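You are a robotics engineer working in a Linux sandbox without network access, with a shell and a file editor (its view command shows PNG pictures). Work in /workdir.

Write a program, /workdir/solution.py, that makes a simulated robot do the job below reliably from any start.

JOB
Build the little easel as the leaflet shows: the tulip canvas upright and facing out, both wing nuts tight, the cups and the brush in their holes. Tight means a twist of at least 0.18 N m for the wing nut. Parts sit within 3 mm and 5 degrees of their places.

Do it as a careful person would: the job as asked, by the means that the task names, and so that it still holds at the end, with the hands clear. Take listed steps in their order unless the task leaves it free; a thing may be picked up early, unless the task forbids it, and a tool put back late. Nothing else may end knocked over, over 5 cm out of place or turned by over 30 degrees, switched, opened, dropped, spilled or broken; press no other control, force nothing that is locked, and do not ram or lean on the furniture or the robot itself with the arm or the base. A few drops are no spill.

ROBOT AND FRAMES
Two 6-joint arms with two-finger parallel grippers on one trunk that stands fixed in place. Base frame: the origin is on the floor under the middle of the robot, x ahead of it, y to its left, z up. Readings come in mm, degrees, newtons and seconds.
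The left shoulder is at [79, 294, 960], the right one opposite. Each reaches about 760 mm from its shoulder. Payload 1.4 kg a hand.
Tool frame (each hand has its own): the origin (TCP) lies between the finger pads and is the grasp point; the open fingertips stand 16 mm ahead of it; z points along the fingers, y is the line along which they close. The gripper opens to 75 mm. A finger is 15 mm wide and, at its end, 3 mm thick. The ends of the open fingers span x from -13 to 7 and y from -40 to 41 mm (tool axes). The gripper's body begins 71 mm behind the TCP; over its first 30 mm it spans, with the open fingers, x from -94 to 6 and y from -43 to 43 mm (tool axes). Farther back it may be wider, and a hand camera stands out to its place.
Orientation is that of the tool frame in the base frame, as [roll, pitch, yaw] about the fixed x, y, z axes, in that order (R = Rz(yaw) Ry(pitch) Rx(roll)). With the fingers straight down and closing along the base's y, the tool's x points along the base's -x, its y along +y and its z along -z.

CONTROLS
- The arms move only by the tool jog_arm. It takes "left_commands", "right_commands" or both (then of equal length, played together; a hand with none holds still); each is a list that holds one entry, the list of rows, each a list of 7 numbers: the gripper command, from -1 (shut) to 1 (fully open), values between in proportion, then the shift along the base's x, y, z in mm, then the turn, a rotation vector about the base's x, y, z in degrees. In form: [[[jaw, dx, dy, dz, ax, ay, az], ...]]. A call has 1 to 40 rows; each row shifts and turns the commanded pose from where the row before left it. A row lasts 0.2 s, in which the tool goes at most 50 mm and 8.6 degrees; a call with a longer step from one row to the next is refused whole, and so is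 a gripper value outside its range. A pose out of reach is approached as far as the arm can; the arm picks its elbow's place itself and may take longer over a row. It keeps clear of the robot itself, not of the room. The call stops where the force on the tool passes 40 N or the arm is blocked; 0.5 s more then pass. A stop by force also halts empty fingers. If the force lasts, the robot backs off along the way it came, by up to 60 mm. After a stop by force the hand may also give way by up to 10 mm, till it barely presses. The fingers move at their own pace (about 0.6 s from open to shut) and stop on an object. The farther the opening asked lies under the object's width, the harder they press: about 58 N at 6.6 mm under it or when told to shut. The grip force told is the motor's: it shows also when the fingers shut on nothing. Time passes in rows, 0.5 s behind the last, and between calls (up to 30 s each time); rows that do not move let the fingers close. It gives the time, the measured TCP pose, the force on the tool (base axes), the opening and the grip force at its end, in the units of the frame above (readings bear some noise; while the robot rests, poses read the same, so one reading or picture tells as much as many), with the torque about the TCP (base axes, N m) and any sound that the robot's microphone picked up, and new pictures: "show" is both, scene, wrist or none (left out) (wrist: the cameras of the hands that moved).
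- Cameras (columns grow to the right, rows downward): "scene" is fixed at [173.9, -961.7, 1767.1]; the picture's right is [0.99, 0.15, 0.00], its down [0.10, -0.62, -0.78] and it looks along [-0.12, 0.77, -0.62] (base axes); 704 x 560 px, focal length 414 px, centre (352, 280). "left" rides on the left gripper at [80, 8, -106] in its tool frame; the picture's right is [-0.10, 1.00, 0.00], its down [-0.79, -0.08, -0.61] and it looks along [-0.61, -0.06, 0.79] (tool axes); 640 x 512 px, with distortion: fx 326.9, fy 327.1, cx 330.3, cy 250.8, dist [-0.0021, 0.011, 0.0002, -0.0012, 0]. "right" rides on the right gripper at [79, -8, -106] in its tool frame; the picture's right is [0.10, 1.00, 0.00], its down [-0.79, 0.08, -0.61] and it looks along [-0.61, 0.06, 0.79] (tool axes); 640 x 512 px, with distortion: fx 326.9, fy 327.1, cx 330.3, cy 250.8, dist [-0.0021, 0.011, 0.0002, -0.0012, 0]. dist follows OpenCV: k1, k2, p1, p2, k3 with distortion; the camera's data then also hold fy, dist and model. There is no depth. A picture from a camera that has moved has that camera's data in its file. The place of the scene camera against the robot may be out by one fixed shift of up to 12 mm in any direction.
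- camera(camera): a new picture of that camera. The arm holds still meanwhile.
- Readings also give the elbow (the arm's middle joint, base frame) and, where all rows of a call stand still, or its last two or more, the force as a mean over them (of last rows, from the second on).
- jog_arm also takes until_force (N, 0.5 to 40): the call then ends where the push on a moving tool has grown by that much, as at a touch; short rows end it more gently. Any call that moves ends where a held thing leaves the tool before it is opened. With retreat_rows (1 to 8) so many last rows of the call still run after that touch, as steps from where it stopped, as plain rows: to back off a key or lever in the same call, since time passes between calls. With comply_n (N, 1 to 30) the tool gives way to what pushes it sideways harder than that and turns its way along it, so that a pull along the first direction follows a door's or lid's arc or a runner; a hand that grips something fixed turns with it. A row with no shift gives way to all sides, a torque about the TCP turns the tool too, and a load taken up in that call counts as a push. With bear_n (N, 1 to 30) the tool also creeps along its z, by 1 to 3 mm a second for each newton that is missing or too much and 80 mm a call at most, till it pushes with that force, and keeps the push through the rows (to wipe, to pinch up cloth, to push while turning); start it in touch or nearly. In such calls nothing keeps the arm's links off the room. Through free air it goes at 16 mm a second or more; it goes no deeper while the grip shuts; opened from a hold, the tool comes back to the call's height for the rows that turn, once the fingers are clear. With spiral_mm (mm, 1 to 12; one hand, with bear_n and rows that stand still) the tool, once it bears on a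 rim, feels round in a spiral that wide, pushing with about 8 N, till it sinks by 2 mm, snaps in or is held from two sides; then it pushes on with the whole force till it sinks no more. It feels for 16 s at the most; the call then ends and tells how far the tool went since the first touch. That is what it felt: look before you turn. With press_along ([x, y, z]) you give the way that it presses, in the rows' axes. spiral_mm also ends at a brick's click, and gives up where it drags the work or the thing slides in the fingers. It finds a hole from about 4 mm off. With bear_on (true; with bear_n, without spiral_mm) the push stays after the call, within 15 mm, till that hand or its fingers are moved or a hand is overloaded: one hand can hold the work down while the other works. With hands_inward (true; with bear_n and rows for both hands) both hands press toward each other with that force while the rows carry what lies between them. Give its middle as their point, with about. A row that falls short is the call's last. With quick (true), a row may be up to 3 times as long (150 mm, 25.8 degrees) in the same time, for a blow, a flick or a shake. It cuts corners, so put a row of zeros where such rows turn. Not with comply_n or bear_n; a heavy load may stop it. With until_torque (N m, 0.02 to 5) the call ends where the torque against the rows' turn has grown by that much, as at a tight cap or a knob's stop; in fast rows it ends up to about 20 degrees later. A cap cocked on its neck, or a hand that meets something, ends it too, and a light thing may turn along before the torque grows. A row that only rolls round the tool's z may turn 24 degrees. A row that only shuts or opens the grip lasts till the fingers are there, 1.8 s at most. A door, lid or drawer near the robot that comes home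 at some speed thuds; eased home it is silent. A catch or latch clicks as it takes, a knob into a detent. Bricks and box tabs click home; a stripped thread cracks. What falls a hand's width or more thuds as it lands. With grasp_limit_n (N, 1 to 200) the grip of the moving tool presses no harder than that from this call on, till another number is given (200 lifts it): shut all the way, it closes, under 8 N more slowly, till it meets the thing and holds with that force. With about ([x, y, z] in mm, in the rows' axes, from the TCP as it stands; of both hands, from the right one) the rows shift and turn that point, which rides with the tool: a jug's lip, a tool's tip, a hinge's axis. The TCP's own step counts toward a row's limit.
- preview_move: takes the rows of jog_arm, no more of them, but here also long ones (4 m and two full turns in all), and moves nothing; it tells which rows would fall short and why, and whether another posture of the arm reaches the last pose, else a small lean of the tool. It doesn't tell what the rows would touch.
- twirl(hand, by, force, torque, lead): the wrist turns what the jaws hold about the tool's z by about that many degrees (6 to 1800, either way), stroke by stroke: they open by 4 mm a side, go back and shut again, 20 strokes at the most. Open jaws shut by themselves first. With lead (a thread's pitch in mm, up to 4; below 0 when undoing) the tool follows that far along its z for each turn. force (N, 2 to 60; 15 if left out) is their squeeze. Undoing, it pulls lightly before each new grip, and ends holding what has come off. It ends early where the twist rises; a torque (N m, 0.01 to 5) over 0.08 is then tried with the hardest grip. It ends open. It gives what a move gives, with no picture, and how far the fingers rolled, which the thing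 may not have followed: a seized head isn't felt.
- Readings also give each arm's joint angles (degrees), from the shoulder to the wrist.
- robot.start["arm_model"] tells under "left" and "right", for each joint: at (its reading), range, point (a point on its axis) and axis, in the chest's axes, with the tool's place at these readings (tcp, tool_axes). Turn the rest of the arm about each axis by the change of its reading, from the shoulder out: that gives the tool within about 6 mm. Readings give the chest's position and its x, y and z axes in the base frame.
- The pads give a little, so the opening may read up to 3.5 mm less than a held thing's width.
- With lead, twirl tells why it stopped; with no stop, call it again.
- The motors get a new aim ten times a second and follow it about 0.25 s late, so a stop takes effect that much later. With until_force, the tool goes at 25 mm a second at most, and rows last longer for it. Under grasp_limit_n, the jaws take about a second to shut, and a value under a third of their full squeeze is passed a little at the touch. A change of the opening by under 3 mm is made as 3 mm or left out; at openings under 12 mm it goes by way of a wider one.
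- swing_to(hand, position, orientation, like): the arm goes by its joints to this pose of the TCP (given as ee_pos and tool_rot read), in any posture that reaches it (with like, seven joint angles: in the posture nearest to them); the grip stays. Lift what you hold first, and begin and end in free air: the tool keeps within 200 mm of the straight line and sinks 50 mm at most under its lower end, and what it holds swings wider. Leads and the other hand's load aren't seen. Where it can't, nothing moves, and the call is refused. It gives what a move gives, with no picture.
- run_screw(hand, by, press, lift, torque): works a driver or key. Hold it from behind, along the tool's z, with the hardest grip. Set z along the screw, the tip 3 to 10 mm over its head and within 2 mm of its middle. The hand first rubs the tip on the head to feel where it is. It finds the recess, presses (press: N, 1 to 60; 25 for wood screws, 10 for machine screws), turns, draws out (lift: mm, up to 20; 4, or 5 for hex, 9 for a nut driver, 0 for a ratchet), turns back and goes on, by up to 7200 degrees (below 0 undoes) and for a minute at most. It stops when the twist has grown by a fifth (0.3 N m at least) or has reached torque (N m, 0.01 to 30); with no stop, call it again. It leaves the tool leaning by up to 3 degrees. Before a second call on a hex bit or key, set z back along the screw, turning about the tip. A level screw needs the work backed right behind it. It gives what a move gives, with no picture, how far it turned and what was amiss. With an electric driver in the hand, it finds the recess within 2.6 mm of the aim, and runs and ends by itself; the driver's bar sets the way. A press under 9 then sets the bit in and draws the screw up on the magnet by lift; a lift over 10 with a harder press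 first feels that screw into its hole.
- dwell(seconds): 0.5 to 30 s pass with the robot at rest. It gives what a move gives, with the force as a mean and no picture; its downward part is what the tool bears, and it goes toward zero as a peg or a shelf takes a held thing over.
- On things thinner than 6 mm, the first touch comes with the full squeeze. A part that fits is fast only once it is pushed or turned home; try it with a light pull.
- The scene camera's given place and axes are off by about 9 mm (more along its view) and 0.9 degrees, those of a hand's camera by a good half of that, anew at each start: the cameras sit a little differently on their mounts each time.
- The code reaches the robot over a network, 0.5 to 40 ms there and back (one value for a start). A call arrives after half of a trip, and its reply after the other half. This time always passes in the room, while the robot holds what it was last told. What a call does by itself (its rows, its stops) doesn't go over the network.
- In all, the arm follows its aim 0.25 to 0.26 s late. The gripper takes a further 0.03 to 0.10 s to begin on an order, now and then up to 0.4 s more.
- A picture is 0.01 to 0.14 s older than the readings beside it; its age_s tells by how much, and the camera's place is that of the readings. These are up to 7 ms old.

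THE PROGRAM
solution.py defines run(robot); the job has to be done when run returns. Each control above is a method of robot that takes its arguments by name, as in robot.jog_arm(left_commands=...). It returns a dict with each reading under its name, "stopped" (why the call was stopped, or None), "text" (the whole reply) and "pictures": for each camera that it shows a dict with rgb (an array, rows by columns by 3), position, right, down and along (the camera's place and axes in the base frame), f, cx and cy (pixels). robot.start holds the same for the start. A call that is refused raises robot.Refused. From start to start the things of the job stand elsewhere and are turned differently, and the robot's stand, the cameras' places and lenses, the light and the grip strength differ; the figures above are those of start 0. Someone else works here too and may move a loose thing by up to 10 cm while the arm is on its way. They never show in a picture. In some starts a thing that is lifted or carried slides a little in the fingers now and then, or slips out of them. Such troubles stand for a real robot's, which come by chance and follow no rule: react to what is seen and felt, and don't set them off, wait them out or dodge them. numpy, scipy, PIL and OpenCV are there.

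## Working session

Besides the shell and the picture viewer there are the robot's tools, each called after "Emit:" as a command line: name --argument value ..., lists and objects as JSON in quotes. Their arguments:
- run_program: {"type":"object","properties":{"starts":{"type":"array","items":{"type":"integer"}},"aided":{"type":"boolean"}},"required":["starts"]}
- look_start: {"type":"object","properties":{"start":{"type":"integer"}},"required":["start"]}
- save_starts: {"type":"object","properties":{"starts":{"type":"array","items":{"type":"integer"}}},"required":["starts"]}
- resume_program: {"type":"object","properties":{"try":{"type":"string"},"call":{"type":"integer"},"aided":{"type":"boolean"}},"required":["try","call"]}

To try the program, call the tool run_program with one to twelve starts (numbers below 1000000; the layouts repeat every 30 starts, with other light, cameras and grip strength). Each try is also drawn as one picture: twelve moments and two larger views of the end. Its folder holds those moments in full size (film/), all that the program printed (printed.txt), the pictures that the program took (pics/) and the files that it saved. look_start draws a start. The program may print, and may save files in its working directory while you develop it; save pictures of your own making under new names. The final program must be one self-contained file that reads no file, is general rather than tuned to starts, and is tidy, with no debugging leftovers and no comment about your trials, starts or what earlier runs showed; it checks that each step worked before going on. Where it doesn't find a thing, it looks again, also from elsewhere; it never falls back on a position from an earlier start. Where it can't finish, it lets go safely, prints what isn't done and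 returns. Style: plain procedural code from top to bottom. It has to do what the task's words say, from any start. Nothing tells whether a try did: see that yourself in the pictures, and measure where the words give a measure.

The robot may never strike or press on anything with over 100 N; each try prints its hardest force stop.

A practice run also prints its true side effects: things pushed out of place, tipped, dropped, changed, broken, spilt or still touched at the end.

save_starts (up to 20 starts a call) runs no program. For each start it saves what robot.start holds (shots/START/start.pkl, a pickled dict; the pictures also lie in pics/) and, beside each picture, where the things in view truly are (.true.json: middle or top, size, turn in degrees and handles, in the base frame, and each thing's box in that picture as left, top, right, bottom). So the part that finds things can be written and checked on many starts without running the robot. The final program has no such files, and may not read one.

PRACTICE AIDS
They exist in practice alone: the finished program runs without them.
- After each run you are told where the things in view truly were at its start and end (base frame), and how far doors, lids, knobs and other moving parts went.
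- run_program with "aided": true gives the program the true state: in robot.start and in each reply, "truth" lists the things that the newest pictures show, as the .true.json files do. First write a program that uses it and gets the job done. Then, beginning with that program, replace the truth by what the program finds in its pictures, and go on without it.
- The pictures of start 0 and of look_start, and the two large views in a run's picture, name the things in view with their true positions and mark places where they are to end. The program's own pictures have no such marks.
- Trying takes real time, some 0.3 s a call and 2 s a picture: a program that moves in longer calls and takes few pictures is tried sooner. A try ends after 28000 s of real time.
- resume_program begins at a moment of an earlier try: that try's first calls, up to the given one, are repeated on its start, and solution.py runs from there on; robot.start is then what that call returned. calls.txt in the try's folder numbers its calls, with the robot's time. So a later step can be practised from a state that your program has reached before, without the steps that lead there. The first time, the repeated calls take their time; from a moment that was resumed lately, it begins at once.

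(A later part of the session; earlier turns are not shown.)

View /workdir/tmp/a.png

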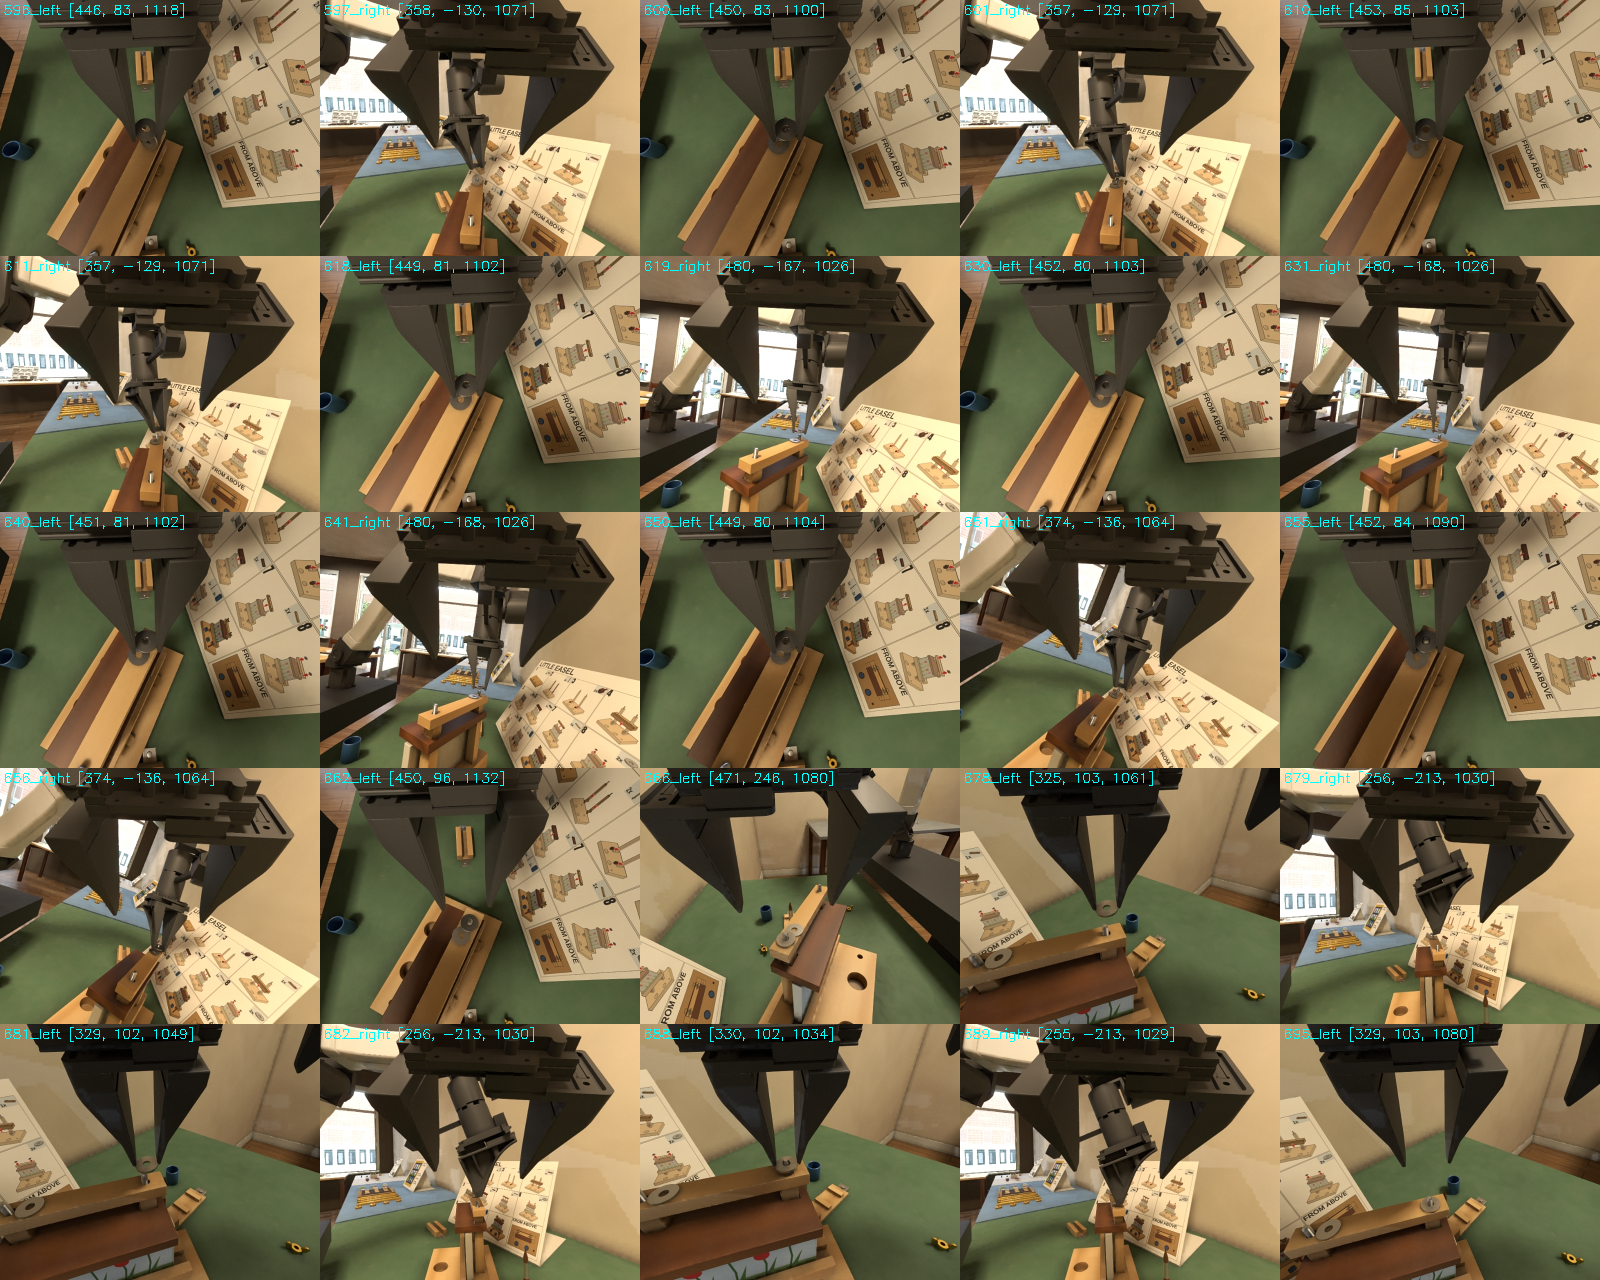

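```bash
cd /workdir; export OMP_NUM_THREADS=1; cat > tmp/z2.py <<'E'
import sys,glob,cv2,numpy as np
d='runs/'+sys.argv[1]; tiles=[]
for a in sys.argv[2:]:
    n,x,y,r=map(int,a.split(','))
    f=glob.glob(d+'/pics/%03d_*.png'%n)[0]; im=np.ascontiguousarray(cv2.imread(f)[::-1,::-1]); im=cv2.copyMakeBorder(im,r,r,r,r,0)
    t=cv2.resize(im[y:y+2*r,x:x+2*r],(400,400),interpolation=cv2.INTER_CUBIC); t=(255*(t/255.)**0.7).astype(np.uint8); cv2.putText(t,str(n),(3,14),0,0.5,(255,255,0),1); tiles.append(t)
while len(tiles)%4: tiles.append(tiles[0]*0)
cv2.imwrite('tmp/a.png',np.vstack([np.hstack(tiles[i:i+4]) for i in range(0,len(tiles),4)]))
E
python tmp/z2.py 057_start365 596,292,265,50 600,285,270,50 618,285,270,50 640,285,270,50 655,290,270,50 662,295,320,50 666,290,350,50 678,60,380,60 681,50,360,60 695,80,410,60 709,305,350,60 760,340,360,100; sed -n 420,800p src/work.py
```

```text
    """The cheapest next move of one of these parts; failing that, a push for a part that is hard to grip where it lies."""
    move = min((plan_move(name, step, keep_off) for name in names), key=lambda move: move['cost'])
    for name in dict.fromkeys([*names, move['name']]) if move['cost'] > 40 else ():
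        kind, pose = S['things'][name]['kind'], S['things'][name]['pose']
        take = both_hands(pick_costs, kind, pose[None], scenery(without(name)))[0] + own_costs(kind)
        if kind not in STORED + ('cup',) and take.min() > 8:
            first = plan_push(name) or np.isinf(move['cost']) and make_room(name, keep_off)
            if first:
                return first
    return move


HOLDERS = ('rack', 'stand', 'leaflet')
STORED = ('canvas', 'washer', 'brush')
# What the hands need free round the easel: before it, and at its sides till the pegs are in.
ELBOW_ROOM = np.array([[(-130, -230, 12), (130, 0, 200)], [(-215, -70, -8), (215, 130, 200)]])
HOVER = 45.0


# ---------------------------------------------------------------- taking and putting

def retreat(hand, distance=HOVER):
    """Draws the hand straight back to where it has most room."""
    T, boxes = tool(hand), obstacles(hand)
    ways = unit([UP, UP - T[:3, 2], -T[:3, 2], -T[:3, 2] * [1, 1, 0.2]])
    q, slack = solve_arm(hand, frame(ways * np.linspace(0.15, 1, 6)[:, None, None] * distance) @ T)
    free = clearance(hand, q.reshape(-1, 6), opening(hand), boxes, load_of(hand)).reshape(6, -1)
    score = np.minimum(free.min(0), 3) * 10 + free[-1] + 10 * np.minimum(slack.min(0), 0)
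    S['goal'][hand] = T
    glide(hand, frame(ways[score.argmax()] * distance) @ T, 8)


def close_look(move, up, width):
    """Hovers over the part, and gives the move's tool pose anew for where the part is seen to be."""
    hand, name, thing = move['hand'], move['name'], S['things'][move['name']]
    park(OTHER[hand])
    roomy = clearance(hand, solve_arm(hand, frame([0.7 * up, up]) @ move['T'])[0], 75, obstacles(hand)).min() > 8
    S['failed'].append(move)
    travel(hand, frame(up) @ move['T'], 75 if roomy else width)
    view = tinted(look(hand))
    result = sight(view, name, 21)
    if result['support'] < 0.7 and 'hunted' in thing:
        higher = sight(view, name, 36, 4, 7)
        result = higher if higher['support'] > max(result['support'] + 0.2, 0.65) else result
    least = (0.7 if np.ptp(bounds(thing['model'])) > 60 else 0.55) - 0.15 * ('hunted' in thing)
    if result['count'] < 25 or result['support'] < least and 'hunted' in thing:
        other = sight(tinted(look_at(hand, name, 170)), name, 21)
        result = other if result['count'] < 25 or other['support'] > 0.75 else result
        travel(hand, frame(up) @ move['T'], width)
    if result['support'] < least:
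        S['doubts'].add(name)
        raise Trouble('the ' + name + ' is not where it was')
    S['failed'].pop()
    before, slid = thing['pose'], gap(thing['pose'], result['pose'])
    thing['pose'] = nudged(before, slid[[0, 1, 5]])
    return shift(z=slid[2]) @ thing['pose'] @ inv(before) @ move['T']


def push(move):
    """Sets the shut fingers down behind the part and pushes it over the table."""
    hand, name, path, up = (move[key] for key in ('hand', 'name', 'path', 'up'))
    T, thing, ahead = close_look(move, up, 0), S['things'][name], unit(path[-1] - path[-2])
    glide(hand, frame(up) @ T, width=0)
    settle(hand, T, (0, 0, 16), 1.2, tries=3, step=6)
    drive(hand, frame(path) @ T, ahead * KINDS[thing['kind']]['weight'] / 2, pace=(5, 3))
    log('pushed along', path[-1], gap(T, tool(hand)))
    S['doubts'].add(name)
    S['failed'].append(move)
    glide(hand, frame(-7 * ahead) @ S['goal'][hand], 4)
    thing['pose'] = move['motion'] @ thing['pose']
    retreat(hand, 30)


def grasp(move):
    """Takes hold of a part as planned, after a close look at it. Gives the way up from there."""
    hand, name, grip, askew = (move[key] for key in ('hand', 'name', 'grip', 'askew'))
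    thing = S['things'][name]
    kind, up = KINDS[thing['kind']], way_up(thing['kind'], move['T'], askew)
    T = close_look(move, up, wide(thing['kind'], askew))
    S['failed'].append(move)
    glide(hand, frame(up * 0.6) @ T, width=wide(thing['kind'], askew))
    settle(hand, frame(6 * unit(up)) @ T, PAD[:3, 3], 1.2, tries=3)
    settle(hand, T, PAD[:3, 3], 0.8, tries=3)
    if grip['dip']:
        glide(hand, shift(z=-grip['dip']) @ T, 1.5)
    set_grip(hand, 0, 2, grasp_limit_n=kind.get('force', 200))
    log('gripped', name, opening(hand), S['now'][hand + '_gripper_force'], off_by(hand, T, PAD[:3, 3]))
    if not grip['width'] - 4.5 < opening(hand) < (wide(thing['kind'], askew) - 4 if askew else grip['width'] + 2 + 3 * (name == 'base')):
        set_grip(hand, wide(thing['kind'], askew))
        S['doubts'].add(name)
        raise Trouble('the fingers missed the ' + name)
    S['failed'].pop()
    pose = inv(grip['pose'])
    slid = gap(pose @ frame(kind['middle']), inv(tool(hand)) @ T @ pose @ frame(kind['middle'])) * [1, 0, 1, 0, 1, 0]
    pose = frame(apply(pose, kind['middle']) + slid[:3], rot(slid[3:]) @ pose[:3, :3]) @ inv(frame(kind['middle']))
    S['held'] = dict(S['things'].pop(name), name=name, hand=hand, pose=pose, taken=pose, weight=kind['weight'],
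                     width=min(opening(hand), grip['width'] - 2), source=thing['pose'])
    return up


def pick(move):
    hand, up = move['hand'], grasp(move)
    if move['askew']:
        relax(hand)
    load, lifts = load_of(hand), frame(np.array([[0.3], [0.5], [0.75], [1]]) * up) @ S['goal'][hand]
    free = room(apply(lifts, load[:, :3]), load[:, 3], scenery({})) > 4
    glide(hand, lifts[max(np.cumprod(free).sum() - 1, 0)], 8)
    log('lifted', gap(S['goal'][hand], tool(hand)))


def let_go(hand):
    held, S['held'] = S['held'], None
    drive(hand, [S['goal'][hand]] * 3, width=min(opening(hand) + 10, 75))
    return held


def put_down(hand, pose):
    """Sets the held part down on the table at pose; if it meets something early for the second time, it is left there."""
    held = S['held']
    T = pose @ inv(held['pose'])
    travel(hand, shift(z=HOVER) @ T)
    try:
        settle(hand, shift(z=6) @ T, PAD[:3, 3], 1.5, tries=2)
        glide(hand, shift(z=-1) @ T, 3)
    except Trouble:
        if S['held'] is None or 'balked' not in held:
            held['balked'] = True
            raise
        S['doubts'].add(held['name'])
    let_go(hand)
    S['things'][held['name']] = new_thing(held['kind'], pose)
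    retreat(hand)


def easel_parts(step):
    """The model, in the base's frame, of what the step's part fits into, and how well its place is known.

    The uprights have play, so only the edges near the mouth count for what goes onto them.
    """
    model, mouths = built(S['done']), apply(frame(step['out'] * step['lead']) @ step['goal'], np.array(step['tips'], float))
    height = mouths[0, 2]
    if height <= 0:
        model = S['things']['base']['model']
    else:
        near = (norm(model['points'][:, None] - mouths).min(1) < 55) & (model['points'][:, 2] > 0.1)
        rods = [rod for rod in model['rods'] if norm(rod[0] - mouths).min() < 55]
        model = dict(model, rods=rods, **{key: model[key][near] for key in ('points', 'tangents')})
    play = 1.5 + height / 100
    return model, known_about(frame(mouths.mean(0)), (play, play, 1.0), (0.3, 0.3, 0.3 + play / 5))


def around(view):
    """What may hide the held part and what may hide its mate, placed in the view."""
    held, back = S['held'], inv(view['pose'])
    hand, W = back @ tool(held['hand']), back @ S['things']['base']['pose']
    others = [(thing['model'], back @ thing['pose']) for name, thing in S['things'].items()
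              if name != 'base' and norm(thing['pose'][:2, 3] - S['things']['base']['pose'][:2, 3]) < 330]
    if view['hand'] != held['hand']:
        others.append((bulky(round(opening(held['hand'])), held['hand']), hand))
    return others + [(S['things']['base']['model'], W)], others + [(held['model'], hand @ held['pose'])]


def slop(C, point):
    """The spread, in a model's frame, that a fit has beyond its own reckoning: most along the line of sight."""
    line = (inv(C)[:3, 3] - point) * 0.008
    spread = np.diag(np.square([0.1] * 3 + [0.15] * 3))
    spread[:3, :3] += np.outer(line, line)
    return spread


def edge_info(view, model, C, others):
    """What the model's edges would tell about its pose in the view; a sliver of it counts for little."""
    points, tangents = contour(view, model, C, others)
    if len(points) < 8:
        return np.zeros((6, 6))
    J = slope(view, C, points, image_edges(view, C, points, tangents)[1])
    return J.T @ J / 4 * min(len(points) / 50, 1) ** 8


def watch(step, goal):
    """Takes the free hand to a new place from which its camera best sees the held part meet its place."""
    held, W = S['held'], S['things']['base']['pose']
    hand, mate, easel_known = OTHER[held['hand']], *easel_parts(step)
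    tips = np.array(step['tips'], float)
    point = apply(W @ frame(step['out'] * step['lead']) @ goal, tips.mean(0))
    boxes = obstacles(hand)
    for T in (way_in(step, goal, 0), way_in(step, goal, step['lead'])):
        boxes += arm_boxes(held['hand'], solve_arm(held['hand'], T)[0], 75, load_of(held['hand']), 20)
    options = np.concatenate([lookouts(hand, point, distance, boxes)[:25] for distance in (200, 250, 310)])
    part = tool(held['hand']) @ held['pose']
    own = unit((inv(part) @ camera_pose(held['hand'], angles(held['hand'])))[:3, 3] - tips.mean(0))
    known = np.diag(1 / np.square([2.0] * 6))
    known[:3, :3] += (np.eye(3) - np.outer(own, own)) / 0.6 ** 2
    across = np.diag([1, 0.1, 0.1] if step['kind'] == 'canvas' else 1 - 0.8 * np.abs(step['out']))
    doubts = []
    for T in options:
        view = dict(S['blank'][hand], pose=T @ S['mount'][hand])
        for_part, for_mate = around(view)
        C, E, X = inv(view['pose']) @ part, inv(view['pose']) @ W, adjoint(inv(part) @ W)
        spread = X @ np.linalg.inv(edge_info(view, mate, E, for_mate) + easel_known) @ X.T + slop(C, tips.mean(0))
        info = edge_info(view, held['model'], C, for_part)
        spread = np.linalg.inv(known + np.linalg.solve(np.eye(6) + info @ spread, info))
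        at_tips = [across @ goal[:3, :3] @ adjoint(frame(-tip))[:3] for tip in tips]
        doubts.append(np.sqrt(max(np.trace(A @ spread @ A.T) for A in at_tips)) + 0.5 * np.exp(-norm(gap(tool(hand), T)[:3]) / 70))
    for k in np.argsort(doubts)[:4]:
        try:
            travel(hand, options[k], 75)
            log('watch', len(options), np.sort(doubts)[[0, len(doubts) // 2]], options[k][:3, 3])
            return [hand]
        except Trouble:
            continue
    return []


def see_base(view, reach=5):
    """Fits the base to the view, near where it was last seen."""
    base = S['things']['base']
    prior, others = inv(view['pose']) @ base['pose'], in_front(view, 'base')
    start = best_shift(view, base['model'], prior, reach, others)
    result = fit(view, base['model'], start, [6, 6, 1.5, 0.3, 0.3, 2], others, (4, 2.5, 1.5, 1, 0.8), prior)
    result['pose'] = view['pose'] @ result['C']
    log_fit(view, 'base', base['model'], result, others, gap(base['pose'], result['pose']))
    return result


def follow_base(views, reach=5):
    """Notes where the base has been pushed to, if it has. True if it was seen."""
    base = S['things']['base']
    good = [r for r in (see_base(view, reach) for view in views) if r['support'] > 0.65 and r['count'] > 70]
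    if good:
        moved = np.average([gap(base['pose'], r['pose'])[[0, 1, 5]] for r in good], 0, [r['count'] ** 2 for r in good])
        if norm(moved[:2]) > 2.5 or abs(moved[2]) > 0.6:
            log('easel moved', moved)
            base['pose'] = nudged(base['pose'], moved)
    return len(good) > 0


def see_mate(view, step, others):
    """Fits the part of the easel that the step's part goes into."""
    mate, known = easel_parts(step)
    prior = inv(view['pose']) @ S['things']['base']['pose']
    starts = (prior, best_shift(view, mate, prior, 9, others))
    result = max((fit(view, mate, start, known, others, (3, 2, 1.5, 1, 0.8), prior) for start in starts), key=lambda r: r['support'])
    log_fit(view, 'mate', mate, result, others, untwist(inv(prior) @ result['C']))
    return result


def known_about(T, shifts, turns):
    """A prior in a model's frame, from spreads along and about the axes of a frame T in it."""
    back = adjoint(inv(T))
    return back.T @ np.diag(1 / np.square([*shifts, *turns])) @ back


def evidence(result, prior, hold, spread, least=0):
    """What a fit's edges alone tell about the change from its prior, given a further spread: a weight and a pull."""
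    damp = np.linalg.inv(np.eye(6) + result['info'] @ spread) * (result['support'] > 0.45 and result['count'] > least)
    return damp @ result['info'], damp @ (result['info'] + hold) @ untwist(inv(prior) @ result['C'])


def see_held(view, others):
    """Fits the held part in its own hand's view, and follows it if it has slid between the pads."""
    held = S['held']
    to_camera = inv(view['pose']) @ tool(held['hand'])
    prior, pads = to_camera @ held['taken'], inv(held['taken']) @ PAD
    hold = known_about(pads, (1, 0.25, 1), (0.4, 0.7, 0.4))
    result = fit(view, held['model'], prior, hold, others, (2.5, 1.5, 1, 0.8))
    if result['support'] < (0.5 if result['count'] < 80 else 0.75):
        loose = known_about(pads, (4, 0.4, 4), (0.7, 6, 0.7))
        starts = [prior @ pads @ shift(x, 0, z) @ ry(turn) @ inv(pads) for x, z, turn in SLIDES]
        best = max((fit(view, held['model'], start, loose, others, prior=prior) for start in starts), key=lambda r: r['support'])
        if best['support'] > max(result['support'] + 0.15, 0.65):
            log('slid in the hand', result['support'], best['support'], untwist(inv(prior @ pads) @ best['C'] @ pads))
            prior, hold = best['C'], hold / 4
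            held.update(taken=inv(to_camera) @ prior, slid=True)
            result = fit(view, held['model'], prior, hold, others, (1.5, 1, 0.8))
    log_fit(view, 'held ' + held['name'], held['model'], result, others, untwist(inv(prior @ pads) @ result['C'] @ pads))
    return result['support'], hold, *evidence(result, prior, hold, slop(prior, pads[:3, 3]))


SLIDES = [(0, 0, 0), (0, 0, 4), (4, 0, 0), (-4, 0, 0), (0, 0, 6), (0, 0, -6), (0, 0, 13), (0, 0, -13)]


def line_up(step, hands):
    """Measures how the held part stands to its place in the easel, with the cameras of these hands, its own first.

    Two small errors are weighed, both in the part's frame: of the hand against the easel, and of the part in the hand.
    True if the part was seen in the hand.
    """
    held, views = S['held'], [look(hand) for hand in hands]
    seen = follow_base(views)
    W, tip = S['things']['base']['pose'], np.mean(step['tips'], 0)
    known = easel_parts(step)[1]
    support, hold, weight, own_pull = see_held(views[0], around(views[0])[0])
    X = inv(W) @ tool(held['hand']) @ held['taken']
    total, pull, both = np.zeros((12, 12)), np.concatenate([np.zeros(6), own_pull]), np.hstack([np.eye(6)] * 2)
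    total[:6, :6], total[6:, 6:] = known_about(inv(held['taken']), (2.5, 2.5, 2.5), (0.5, 0.5, 0.5)), hold + weight
    for view in views:
        for_part, for_mate = around(view)
        prior = inv(view['pose']) @ W
        mate = see_mate(view, step, for_mate)
        seen |= mate['support'] > 0.4
        if view is views[0]:
            weight, more = evidence(mate, prior, known, slop(prior, apply(X, tip)))
            total[:6, :6] += adjoint(X).T @ weight @ adjoint(X)
            pull[:6] -= adjoint(X).T @ more
        elif mate['support'] > 0.45:
            so_far, A = both @ np.linalg.solve(total, pull), adjoint(inv(X))
            spread = A @ np.linalg.inv(mate['info'] + known) @ A.T + slop(mate['C'] @ X, tip)
            hold = np.linalg.inv(both @ np.linalg.solve(total, both.T) + spread) / 2
            prior = mate['C'] @ X @ twist(so_far)
            starts = (prior, mate['C'] @ inv(W) @ tool(held['hand']) @ held['pose'])
            part = max((fit(view, held['model'], start, hold, for_part, (3, 2, 1.5, 1, 0.8), prior) for start in starts),
                       key=lambda r: r['support'])
            log_fit(view, held['name'], held['model'], part, for_part, untwist(inv(prior) @ part['C']))
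            if 'slid' in held and part['support'] < 0.58:
                raise Trouble('the ' + held['name'] + ' has slid in the fingers')
            weight, more = evidence(part, prior, hold, spread, 27)
            total += both.T @ weight @ both
            pull += both.T @ (more + weight @ so_far)
    if not seen:
        S['doubts'].add('base')
        raise Trouble('the easel is not where it was')
    change = np.linalg.solve(total, pull)
    log('line_up', change, np.sqrt(np.diag(both @ np.linalg.solve(total, both.T))))
    held['pose'] = held['taken'] @ twist(both @ change)
    return support > 0.5


def ramp(keys):
    """Rows between key rows; the first number of a key tells how many rows lead to it."""
    keys = np.array(keys, float)
    return np.concatenate([keys[:1, 1:]] + [np.linspace(a[1:], b[1:], int(b[0]) + 1)[1:] for a, b in zip(keys, keys[1:])])


def leaning(step, goal, signs):
    """The tool's poses, forces and bearing points that work a part in: it lands leaning, so that one edge dips into the
    hole, slides till that edge meets the hole's wall, and is then set straight."""
    held, W = S['held'], S['things']['base']['pose']
    out = W[:3, :3] @ step['out']
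    u, v = signs[0] * W[:3, 0], signs[1] * np.cross(out, W[:3, 0])
    mouth = frame(out * step['lead']) @ W @ goal @ inv(held['pose'])
    tips = apply(held['pose'], np.array(step['tips'], float))
    first = tips[(apply(mouth, tips) @ u).argmax()]
    lean, swing = (5.0, 0.0) if len(tips) == 1 else (3.0, 1.3)
    # rows, lean to u and to v, swing of the far tip, slide along u and v, height, force along u and v, press, way to the middle
    k = ramp([(0, lean, 5, -swing, -2.2, -2.2, 5, 0, 0, 0, 0), (4, lean, 5, -swing, -2.2, -2.2, -1.5, 0, 0, 0, 0),
              (2, lean, 5, -swing, -2.2, -2.2, -1.5, 0, 0, 1, 0), (6, lean, 5, -swing, 1.2, 1.2, -1.5, 0.7, 0.7, 1, 0),
              (2, lean, 5, -swing, 1.2, 1.2, -3, 0.7, 0.7, 1.2, 0), (5, 0, 5, -swing, 0, 1.2, -4, 0, 0.7, 1.2, 1),
              (5, 0, 5, swing, 0, 1.2, -4, 0, 0.7, 1.2, 1), (5, 0, 0, 0, 0, 0, -5, 0, 0, 1.5, 1),
              (2, 0.7, 0, 0, 0, 0, -5, 0, 0, 1.8, 1), (2, -0.7, -1, 0, 0, 0, -5, 0, 0, 1.8, 1), (2, 0, 0, 0, 0, 0, -5, 0, 0, 1.8, 1)])
    k[:, 5] = np.maximum(k[:, 5], -0.9 / stiffness(held['hand'], mouth, first, out))
    u2, v2, pivot = step['sense'] * u, step['sense'] * v, apply(mouth, first)
    turns = rot(k[:, :3] @ [np.cross(out, u), np.cross(out, v), np.cross(v2, u)])
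    poses = frame(pivot + k[:, 3:6] @ [u2, v2, out], turns) @ frame(-pivot) @ mouth
    return poses, k[:, 6:9] @ [u2, v2, -out], first + k[:, 9:] * (tips.mean(0) - first)


def height_of(step, goal):
    """How far the held part's tips still are from home, the farthest of them."""
    held, W = S['held'], S['things']['base']['pose']
    tips = np.array(step['tips'], float)
    return ((apply(inv(W) @ tool(held['hand']) @ held['pose'], tips) - apply(goal, tips)) @ step['out']).max()


def way_in(step, goal, height):
    """The tool's pose with the held part so high over its home."""
    return S['things']['base']['pose'] @ frame(step['out'] * height) @ goal @ inv(S['held']['pose'])


def turned(T, point, turns):
    """The tool's pose turned about one of its points by each of the rotation vectors."""
    return frame(apply(T, point), rot(turns)) @ frame(-apply(T, point)) @ T


def relax(hand):
    """Takes the strain off a hand that is held fast."""
    S['lag'][hand] = np.zeros(6)
    for _ in range(2):
        drive(hand, [tool(hand)] * 2)
```

View /workdir/tmp/a.png

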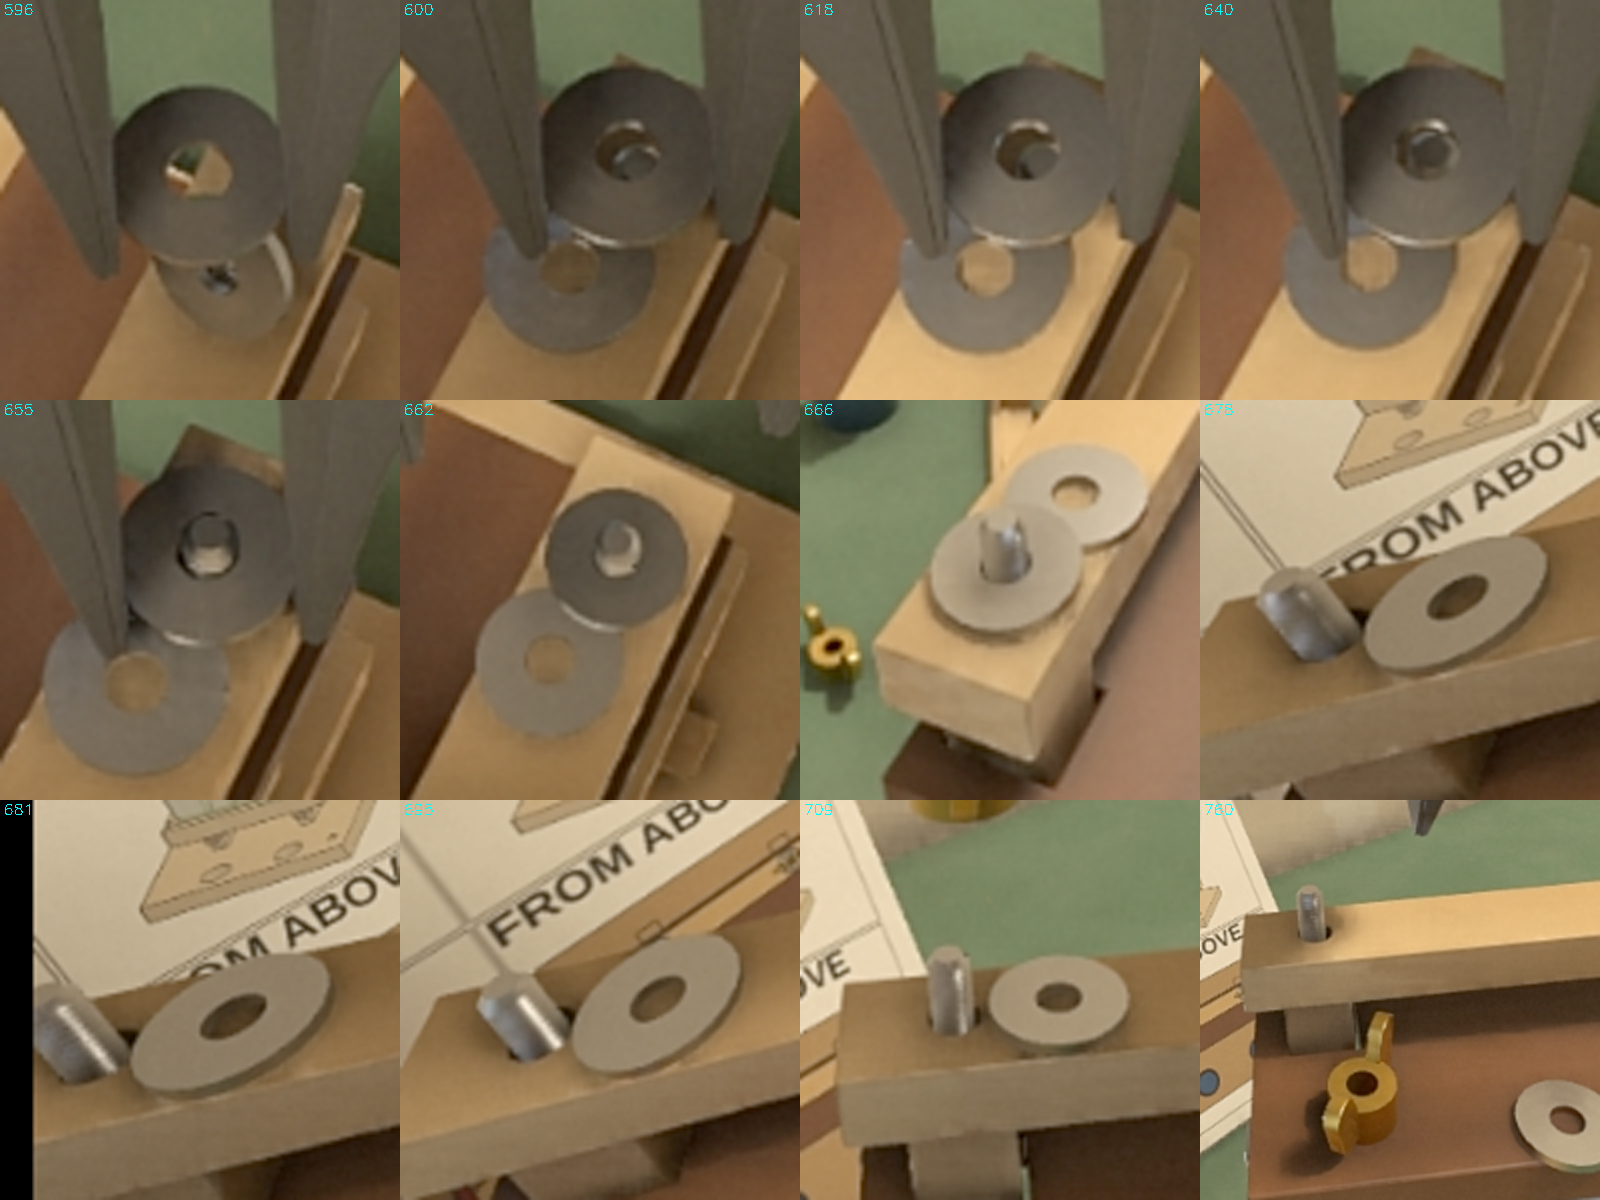

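```bash
cd /workdir; sed -n 800,1173p src/work.py
```

```text
def press_home(step, goal, hands):
    """Pushes the entered part home, harder and with a wiggle where it sticks. True if it got there."""
    held, W = S['held'], S['things']['base']['pose']
    hand, out, tip = held['hand'], W[:3, :3] @ step['out'], apply(held['pose'], np.mean(step['tips'], 0))
    before = height_of(step, goal)
    S['goal'][hand] = way_in(step, goal, max(min(before, step['lead'] - 5), 0))
    for height in (before - 12, -1) if before > 16 else (-1,):
        glide(hand, way_in(step, goal, height), 6, push=-out * step['force'][0] / 2, point=tip)
        log('home?', height_of(step, goal), off_by(hand, way_in(step, goal, 0), tip))
        if height_of(step, goal) > max(before - 4, 12):
            return False
    T = way_in(step, goal, 0)
    wiggle = np.array([(1, 0), (0, 1), (-1, 0), (0, -1), (0, 0), (0, 0)]) @ [W[:3, 0], np.cross(out, W[:3, 0])] * 0.8
    for force in step['force']:
        drive(hand, turned(T, tip, wiggle), -out * force, tip, (6, 2))
        log('pushed', force, height_of(step, goal), off_by(hand, T, tip), gap(T, tool(hand))[3:], S['now'][hand + '_force'])
        if height_of(step, goal) < 0.8:
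            break
    drive(hand, [way_in(step, goal, min(height_of(step, goal), 0))] * 2, -out / 2, tip, (6, 2))
    log('eased', height_of(step, goal), off_by(hand, T, tip))
    return height_of(step, goal) < (6.5 if step['kind'] in ('cup', 'brush') else 3.3)


def centre_home(step, goal, hands):
    """Stands the canvas down in the middle of the groove, along which it can slide. True if it got there."""
    held, along = S['held'], S['things']['base']['pose'][:3, 0]
    hand, lead, floor = held['hand'], 0.0, 0.0
    for attempt in range(10):
        S['goal'][hand], T = tool(hand), frame(along * lead) @ way_in(step, goal, floor)
        settle(hand, shift(z=4) @ T, held['pose'][:3, 3], 1.0, tries=2)
        drive(hand, shift(z=np.array([2, 0, -1, -1, -1])) @ T, -np.array([0, 0, 0, 1, 2])[:, None] * UP, held['pose'][:3, 3])
        line_up(step, hands)
        aside = off_by(hand, way_in(step, goal, 0), held['pose'][:3, 3]) @ along
        log('aside', aside, height_of(step, goal))
        if abs(aside) < 0.6 + 0.1 * attempt or height_of(step, goal) > 6.5:
            return height_of(step, goal) < 6.5
        lead, floor = lead - aside / 2, np.clip(height_of(step, goal) - 1.5, 0, 3)
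    return False


def caught(step, goal, hands):
    """True if the nut is seen to have sunk far enough onto its stud for the thread to hold it."""
    line_up(step, hands)
    log('caught?', height_of(step, goal))
    return height_of(step, goal) < step['lead'] - 2.6


def drop_home(step, goal, hands):
    """Lowers the washer till the fingertips are just over the crossbar. True if it is seen to be on the stud."""
    held = S['held']
    S['goal'][held['hand']] = way_in(step, goal, height_of(step, goal))
    glide(held['hand'], way_in(step, goal, 4), 2)
    seen = line_up(step, hands)
    off = off_by(held['hand'], way_in(step, goal, 0), held['pose'][:3, 3])
    log('home?', seen, off, (tool(held['hand']) @ held['pose'])[2, 2])
    return seen and norm(off[:2]) < 8 and off[2] < 9.5


def twist_in(step, goal, hands):
    """Twists the entered peg on, under a push that the loose base can bear. True if it is far enough in to stay."""
    held = S['held']
    hand, out, tip = held['hand'], S['things']['base']['pose'][:3, :3] @ step['out'], apply(held['pose'], step['tips'][0])
    for force in step['force']:
        k = ramp([(0, 0, force / 2), (2, 0, force)] + [(3, 8, force), (3, -8, force)] * 4 + [(3, 0, force)])
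        drive(hand, turned(way_in(step, goal, max(height_of(step, goal) - 2, 0)), tip, k[:, :1] * out), -k[:, 1:] * out, tip)
        drive(hand, [way_in(step, goal, height_of(step, goal))] * 3)
        line_up(step, hands)
        depth = step['lead'] - height_of(step, goal)
        log('twisted', force, depth, off_by(hand, way_in(step, goal, 0), tip))
        if not 1.5 < depth < 6:
            break
    return depth > 4.8


def enter(step, goal, signs):
    """Leans the held part into the mouth of its place, and follows it a little if it gives way."""
    hand, (poses, forces, points) = S['held']['hand'], leaning(step, goal, signs)
    settle(hand, poses[0], points[0], 1.0, S['things']['base']['pose'][:3, :3] @ step['out'], 3)
    if not drive(hand, poses[1:], forces[1:], points[1:]):
        raise Trouble('the ' + hand + ' arm was stopped at the easel')
    for _ in range(2):
        if 1 < step['lead'] - height_of(step, goal) < step['bite']:
            log('probe', height_of(step, goal) - step['lead'])
            drive(hand, [way_in(step, goal, height_of(step, goal) - 1.5)] * 2, forces[-1], points[-1])


def insert(step, goal, hands):
    """Works the held part into the mouth of its place and then home."""
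    held, lead = S['held'], step['lead']
    hand, out = held['hand'], S['things']['base']['pose'][:3, :3] @ step['out']
    strokes = np.array([leaning(step, goal, signs)[0][[0, 6, 14, 24]] for signs in step['leans']])
    q, slack = solve_arm(hand, strokes)
    free = clearance(hand, q.reshape(-1, 6), opening(hand), obstacles(hand)).reshape(slack.shape)
    ease = np.minimum(slack.min(1), 6) + np.minimum(free.min(1), 3) * 2
    order = [int(k) for k in np.argsort(-ease) if ease[k] > min(ease.max() - 2, 4)]
    log('leans', slack.min(1), free.min(1), order)
    for attempt in range(12):
        settle(hand, way_in(step, goal, lead + 6), apply(held['pose'], np.mean(step['tips'], 0)), 1.5, out, 2)
        if attempt % 3 == 2:
            hands[1:] = watch(step, goal) or hands[1:]
        line_up(step, hands)
        if height_of(step, goal) > lead - step['bite']:
            enter(step, goal, step['leans'][order[attempt % len(order)]])
        log('entered?', attempt, height_of(step, goal) - lead)
        if height_of(step, goal) < lead - step['bite'] and step['finish'](step, goal, hands):
            return
        drive(hand, [tool(hand)] * 2)
    raise Trouble('the ' + held['name'] + ' did not go in')


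def bring(step, goal):
    """Takes the held part to just before its place, and the other hand to where it can watch. Gives the hands that see it."""
    hand = S['held']['hand']
    travel(hand, S['things']['base']['pose'] @ frame(step['hover']) @ goal @ inv(S['held']['pose']))
    hands = [hand] + watch(step, goal)
    line_up(step, hands)
    return hands


# ---------------------------------------------------------------- checking a fitted part, and pinching a peg home

def see_fitted(view, name, step, least=0.56):
    """How the part that was let go sits in the easel, or None if the view doesn't show it there; and the easel's pose."""
    thing = S['things'][name]
    follow_base([view])
    thing['pose'] = S['things']['base']['pose'] @ thing['seat']
    mate, slide = see_mate(view, step, in_front(view, 'base')), 4 * (step['kind'] == 'peg')
    hold, others = firmness(thing['seat'], 1.2 + slide * np.abs(step['out']), (1.5, 1.5, 1.5)), in_front(view, name)
    starts = [mate['C'] @ frame(step['out'] * way * slide) @ thing['seat'] for way in {0, -1, 1, -2, -3, 2} if slide or way == 0]
    part = max((fit(view, thing['model'], start, hold, others, (3, 2, 1.5, 1, 0.8)) for start in starts), key=lambda r: r['support'])
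    seat, line = inv(mate['C']) @ part['C'], unit(apply(inv(mate['C']), (0, 0, 0)) - thing['seat'][:3, 3])
    off = gap(thing['seat'], seat)[:3] * (1 - np.abs(step['out']) * (slide > 0))
    log_fit(view, 'placed ' + name, thing['model'], part, others, gap(step['goal'], seat))
    log('placed', name, view['hand'], mate['support'], part['count'], part['support'], gap(step['goal'], seat)[:3], norm(off - line * (off @ line)))
    there = part['support'] > least and part['count'] > 20 and norm(off - line * (off @ line)) < 3
    return seat if there else None, view['pose'] @ mate['C']


def stands_straight(name):
    """True unless one of the hands' cameras shows the brush leaning in its hole."""
    views = [tinted(look(hand)) for hand in SIDE]
    return all((view['pose'] @ sight(view, name, 4)['C'])[2, 2] > np.cos(np.radians(2.7)) for view in views)


def is_there(name, step):
    """True if a hand's camera shows the part in its place.

    The more views have failed to, the clearer the next must be; all must be clear for a washer, which may lean on its stud.
    """
    hands = [S['things'][name]['by'], OTHER[S['things'][name]['by']]] * 3
    for turn in range(step['kind'] == 'canvas', 6):
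        view = look(hands[turn]) if turn < 2 else look_at(hands[turn], name, 160 + 20 * turn)
        if see_fitted(view, name, step, 0.68 if step['kind'] == 'washer' else min(0.56 + 0.04 * turn, 0.7))[0] is not None:
            return stands_straight(name) if name == 'brush' else name != 'canvas' or facing(view) >= 0
    return False


PINCH = np.array([-3.0, 0.0, 7.0])


def pinch_costs(hand, step, things, least=2):
    """The least cost of setting the fingers before a peg and behind its upright, first straight and then askew.

    Gives that cost and, in the base's frame, the tool's two poses; the hand comes from the upright's outer side.
    """
    outward = 90 - 90 * np.sign(step['goal'][0, 3])
    flip, pitch, roll, askew = np.array([(180 * (pitch > 0), pitch, roll, askew) for pitch in (-46, -50, -55, -60, 60, 63)
                                         for roll in (0, -4, 4) for askew in (-33, 33)]).T
    poses = np.array([step['goal'] @ shift(y=-4) @ rx(roll) @ rz(outward + flip + turn) @ ry(-pitch) @ frame(R=DOWN) @ frame(-PINCH)
                      for turn in np.outer([0, 1, 1 / 3, 2 / 3], askew)])
    stations = np.concatenate([poses, shift(y=-8) @ poses[:1], shift(y=-8) @ poses[:1] @ shift(z=-30), poses[1:] @ shift(z=-30)])
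    cost = effort(hand, things['base']['pose'] @ stations, 75, scenery(things), least) + np.abs(roll) / 4 + (pitch > 0)
    return cost.min(), poses[:2, cost.argmin()]


def pinch(hand, end, width):
    """Shuts the fingers bit by bit from that opening on, while the tool goes to end, and opens them again."""
    poses = np.concatenate([[S['goal'][hand]] * 3, between(S['goal'][hand], end, 10), [end] * 4])
    S['goal'][hand] = end
    send(hand, forward(hand, beyond(hand, solve_arm(hand, poses)[0])), ramp([(0, width + 8), (3, width), (10, 29), (3, 25)])[:, 0], grasp_limit_n=200)
    log('pinched', opening(hand), S['now'][hand + '_gripper_force'], gap(end, tool(hand)))
    set_grip(hand, 68)


def pinch_home(name, step):
    """Squeezes the entered peg into its upright. True once it is seen to be home.

    The straight pinch ends when the peg's tip comes out behind and meets the finger; the askew one leaves room for the tip,
    and a last straight one sets the peg square again.
    """
    costs, poses = both_hands(pinch_costs, step, S['things'])
    log('pinch', costs)
    if np.isinf(costs.min()):
        raise Trouble('there is no room to press the ' + name + ' home')
    hand, (straight, askew) = list(SIDE)[costs.argmin()], poses[costs.argmin()]
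    park(OTHER[hand])
    travel(hand, S['things']['base']['pose'] @ shift(y=-6) @ straight @ shift(z=-30), 75)
    for attempt in range(5):
        seat, W = see_fitted(look(hand), name, step)
        log_truth(name)
        if seat is not None:
            S['things'][name]['seat'] = seat
        proud = (S['things'][name]['seat'] - step['goal'])[:3, 3] @ step['out']
        if seat is not None and proud < 1.5 + 0.3 * attempt or seat is None and attempt > 0:
            break
        if proud > 6:
            settle(hand, W @ shift(y=1 - proud / 2) @ straight, PINCH, 1.5, tries=2, width=75)
            pinch(hand, W @ shift(y=-1) @ straight, 38 + proud)
        glide(hand, W @ straight)
        settle(hand, W @ shift(y=-1) @ askew, PINCH, 1.5, tries=2)
        pinch(hand, W @ askew, 44)
        glide(hand, W @ shift(y=2) @ straight)
        pinch(hand, S['goal'][hand], 46)
        glide(hand, W @ straight @ shift(z=-30), width=75)
    return seat is not None and proud < 2.7


# ---------------------------------------------------------------- tightening a wing nut

def wrench_costs(hand, step, things, least=2, ends=np.arange(0, 360, 15), span=90):
    """The least cost of turning a nut on its stud by span degrees, so that the grip ends at one of these yaws; that grip and yaw."""
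    W, G = things['base']['pose'], grip_poses('nut')
    stations = np.array([shift(z=z) @ rz(turn) for z in (3, 9) for turn in np.linspace(-8, span + 6, 5)] + [shift(z=35) @ rz(span)])
    T = frame(apply(W, step['goal'][:3, 3])) @ rz(ends)[:, None] @ stations[:, None, None] @ G
    others = boxes_of(block(-22, 22, -22, 22, 0, 24), W @ shift(-2 * step['goal'][0, 3]) @ step['goal'])
    cost = effort(hand, T.reshape(len(T), -1, 4, 4), 46, scenery(things) + others, least).reshape(T.shape[1:3])
    cost += own_costs('nut') + distrust(hand, T[0])
    turn, grip = np.unravel_index(cost.argmin(), cost.shape)
    return cost.min(), G[grip], ends[turn]


def reach_nut(name, step, ends, span):
    """Takes the hand that can best turn the nut so to just over it. Gives that hand, its grip and the yaw to end at, or None."""
    costs, grips, ends = both_hands(wrench_costs, step, without(name), 2, ends, span)
    log('wrench', costs, ends)
    if np.isinf(costs.min()):
        return None
    hand, grip, end = list(SIDE)[costs.argmin()], grips[costs.argmin()], ends[costs.argmin()]
    at = S['things']['base']['pose'] @ S['things'][name]['seat']
    S['failed'].append(dict(hand=hand, T=frame(at[:3, 3]) @ rz(end - 8) @ grip))
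    park(OTHER[hand])
    travel(hand, frame(at[:3, 3] + 25 * UP) @ rz(end + span) @ grip, 46)
    return hand, grip, end


def note_nut(name, pose):
    S['things'][name].update(pose=pose, seat=inv(S['things']['base']['pose']) @ pose)


def see_nut(hand, name, sure=0.62):
    """Notes where the nut stands and how it is turned; other turns are tried unless the fit is sure. True if it is there."""
    view, pose = look(hand), S['things']['base']['pose'] @ S['things'][name]['seat']
    prior = inv(view['pose']) @ pose
    best = fit(view, NUT, best_shift(view, NUT, prior, 6), [2, 2, 1, 0.5, 0.5, 1.5], (), (3, 2, 1.5, 1, 0.8), prior)
    if best['support'] < sure:
        starts = [best_shift(view, NUT, prior @ rz(turn), 12) for turn in range(0, 180, 12)]
        other = max((fit(view, NUT, start, [3, 3, 1, 0.5, 0.5, 5]) for start in starts), key=lambda r: r['support'])
        best = other if other['support'] > best['support'] + 0.04 else best
    seen = view['pose'] @ best['C']
    log_fit(view, 'nut', NUT, best, (), gap(pose, seen))
    note_nut(name, frame(seen[:3, 3]) @ rz(yaw_of(seen)) if best['support'] > 0.55 else pose)
    return best['support'] > 0.55


def grip_nut(hand, name, grip, yaw):
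    """Shuts the fingers on the nut with the grip at that yaw, high enough to clear the washer. Gives the place to turn about."""
    at = frame(S['things'][name]['pose'][:3, 3] + 1.5 * UP)
    settle(hand, at @ rz(yaw) @ grip, inv(grip)[:3, 3], 1.2, tries=2)
    if off_by(hand, S['goal'][hand], inv(grip)[:3, 3])[2] < -1.5:
        glide(hand, shift(z=2) @ S['goal'][hand])
    set_grip(hand, 0, 2, grasp_limit_n=200)
    return at


def free_nut(hand, name, grip, start, then=()):
    """Opens the fingers and goes on through the poses then. Notes how far they have turned the nut since that yaw."""
    thing, turn = S['things'][name], wrap(start - yaw_of(tool(hand) @ inv(grip)))
    note_nut(name, thing['pose'] @ rz(-turn))
    thing['turned'] = thing.get('turned', 0) + turn
    S['failed'] = S['failed'] if turn < 20 else []
    drive(hand, [tool(hand)] * 3 + list(then), pace=(30, 8), width=46)


def twist_on(hand):
    """The clockwise torque (N m) of the fingers, from how far the soft joints trail their command."""
    q = angles(hand)
    J = leverage(hand, q, PAD[:3, 3]) / STIFFNESS[:, None]
    usual = np.diag(np.square(0.25 / np.array([5, 5, 5, 0.08, 0.08, 2])))
    return -np.linalg.solve(J.T @ J + usual, J.T @ (joints(hand, S['aim'][hand])[0] - q))[5]


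def run_down(name, step):
    """Gives the nut quarter turns, held by its hub and by its wing tips in turn, till it bites. False if it isn't on the stud."""
    plan, misses = reach_nut(name, step, np.arange(0, 360, 15), 90), 0
    if plan is None:
        raise Trouble('there is no room to turn the ' + name)
    hand, grip, end = plan
    for _ in range(32):
        seen = see_nut(hand, name)
        start = min(end + 12 + (yaw_of(S['things'][name]['pose']) - end - 12) % 90, end + 96)
        at = grip_nut(hand, name, grip, start)
        misses = misses + 1 if opening(hand) < 9 else 0
        free = misses or drive(hand, at @ rz(np.linspace(start, end, 13)[1:]) @ grip, pace=(30, 8), until_torque=0.15)
        yaw = end + wrap(yaw_of(tool(hand) @ inv(grip)) - end)
        log('stroke', start - end, yaw - end, opening(hand), twist_on(hand))
        if misses > 2 or not misses and (not free or yaw > end + 1.3):
            break
        free_nut(hand, name, grip, start, at @ rz(np.linspace(yaw, end + 90, 13)) @ grip)
    relax(hand)
    free_nut(hand, name, grip, start)
    retreat(hand, 25)
    return see_nut(hand, name, 1) or seen or not misses


def tighten(name, step):
    """Turns the nut on bit by bit, by its wing tips or else by its hub. True once it takes about twice the twist asked for."""
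    before = yaw_of(S['things'][name]['pose'])
    for across, span, width in ((94, 30, 26), (0, 60, 9)):
        plan = reach_nut(name, step, before + across - span - np.array([0, 180]), span)
        if plan:
            break
    else:
        return False
    hand, grip, end = plan
    see_nut(hand, name)
    start = end + span + np.clip(wrap(yaw_of(S['things'][name]['pose']) - before, 180), -6, 6)
    at, twists, tight = grip_nut(hand, name, grip, start), [0, 0, 0], False
    for yaw in np.arange(start - 3, end - 7, -3):
        if tight or opening(hand) < width or not drive(hand, [at @ rz(yaw) @ grip] * 3):
            break
        twists.append(twist_on(hand))
        log('tighten', start - yaw, opening(hand), twists[-1], S['now'][hand + '_ft_torque'][2])
        tight = (twists[-1] > 0.42 or min(twists[-4:]) > 0.32) and S['now'][hand + '_ft_torque'][2] > 0.2
    relax(hand)
    free_nut(hand, name, grip, start)
    retreat(hand, 25)
    see_nut(hand, name, 1)
    return tight


def screw_down(name, step):
    """Runs the nut down and tightens it. False if it isn't on the stud."""
    for attempt in range(9):
        if attempt % 3 == 0 and not run_down(name, step):
            return False
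        if tighten(name, step) and S['things'][name]['turned'] > 1200:
            log('screwed', S['things'][name]['turned'])
            return True
    raise Trouble('the ' + name + ' could not be tightened')


# ---------------------------------------------------------------- the leaflet's steps

def step(kind, place, lead, hover, tips=((0, 0, 0),), out=UP, force=(2.5, 5, 10), sense=1, bite=3.2, finish=press_home,
         leans=((1, 1), (1, -1), (-1, -1), (-1, 1))):
    return dict(kind=kind, goal=shift(*place), lead=lead, hover=np.array(hover, float), tips=tips, out=np.array(out, float),
                force=force, sense=sense, bite=bite, finish=finish, leans=leans)


ENDS = [(x, 0, 0) for x in POSTS]
ONE_WAY = ((1, -1), (-1, -1))
WASHERS = [step('washer', (x, 35, 172), 11, (0, 0, 36), sense=-1, bite=2.8, finish=drop_home) for x in POSTS]
NUTS = [step('nut', (x, 35, 174), 9, (0, 0, 34), sense=-1, bite=0.8, finish=caught) for x in POSTS]
# The second washer lies loose while the first nut is turned, so it is checked again after that.
STEPS = ([step('upright', (x, 35, 0), 18, (0, 0, 48), [(0, 0, -18)]) for x in POSTS[::-1]]
         + [step('peg', (x, 27.2, 22), 20, (0, -42, 18), [(0, 20, 0)], (0, -1, 0), (2.5, 3, 3.5),
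                 bite=1.2, finish=twist_in, leans=ONE_WAY) for x in POSTS]
         + [step('ledge', (0, 35, 29), 131, (0, 0, 178), ENDS, sense=-1),
            step('canvas', (0, 16.3, 42), 13, (0, -22, 42), ENDS, finish=centre_home, leans=ONE_WAY),
            step('clamp', (0, 35, 132), 28, (0, 0, 75), ENDS, sense=-1),
            step('crossbar', (0, 35, 160), 23, (0, 0, 48), ENDS, sense=-1)]
         + WASHERS + [NUTS[0], dict(WASHERS[1], again=True), NUTS[1]]
         + [step('cup', (x, -50, -20), 20, (0, 0, 48)) for x in (-45, 45)] + [step('brush', (103, -48, -20), 20, (0, 0, 48))])
```

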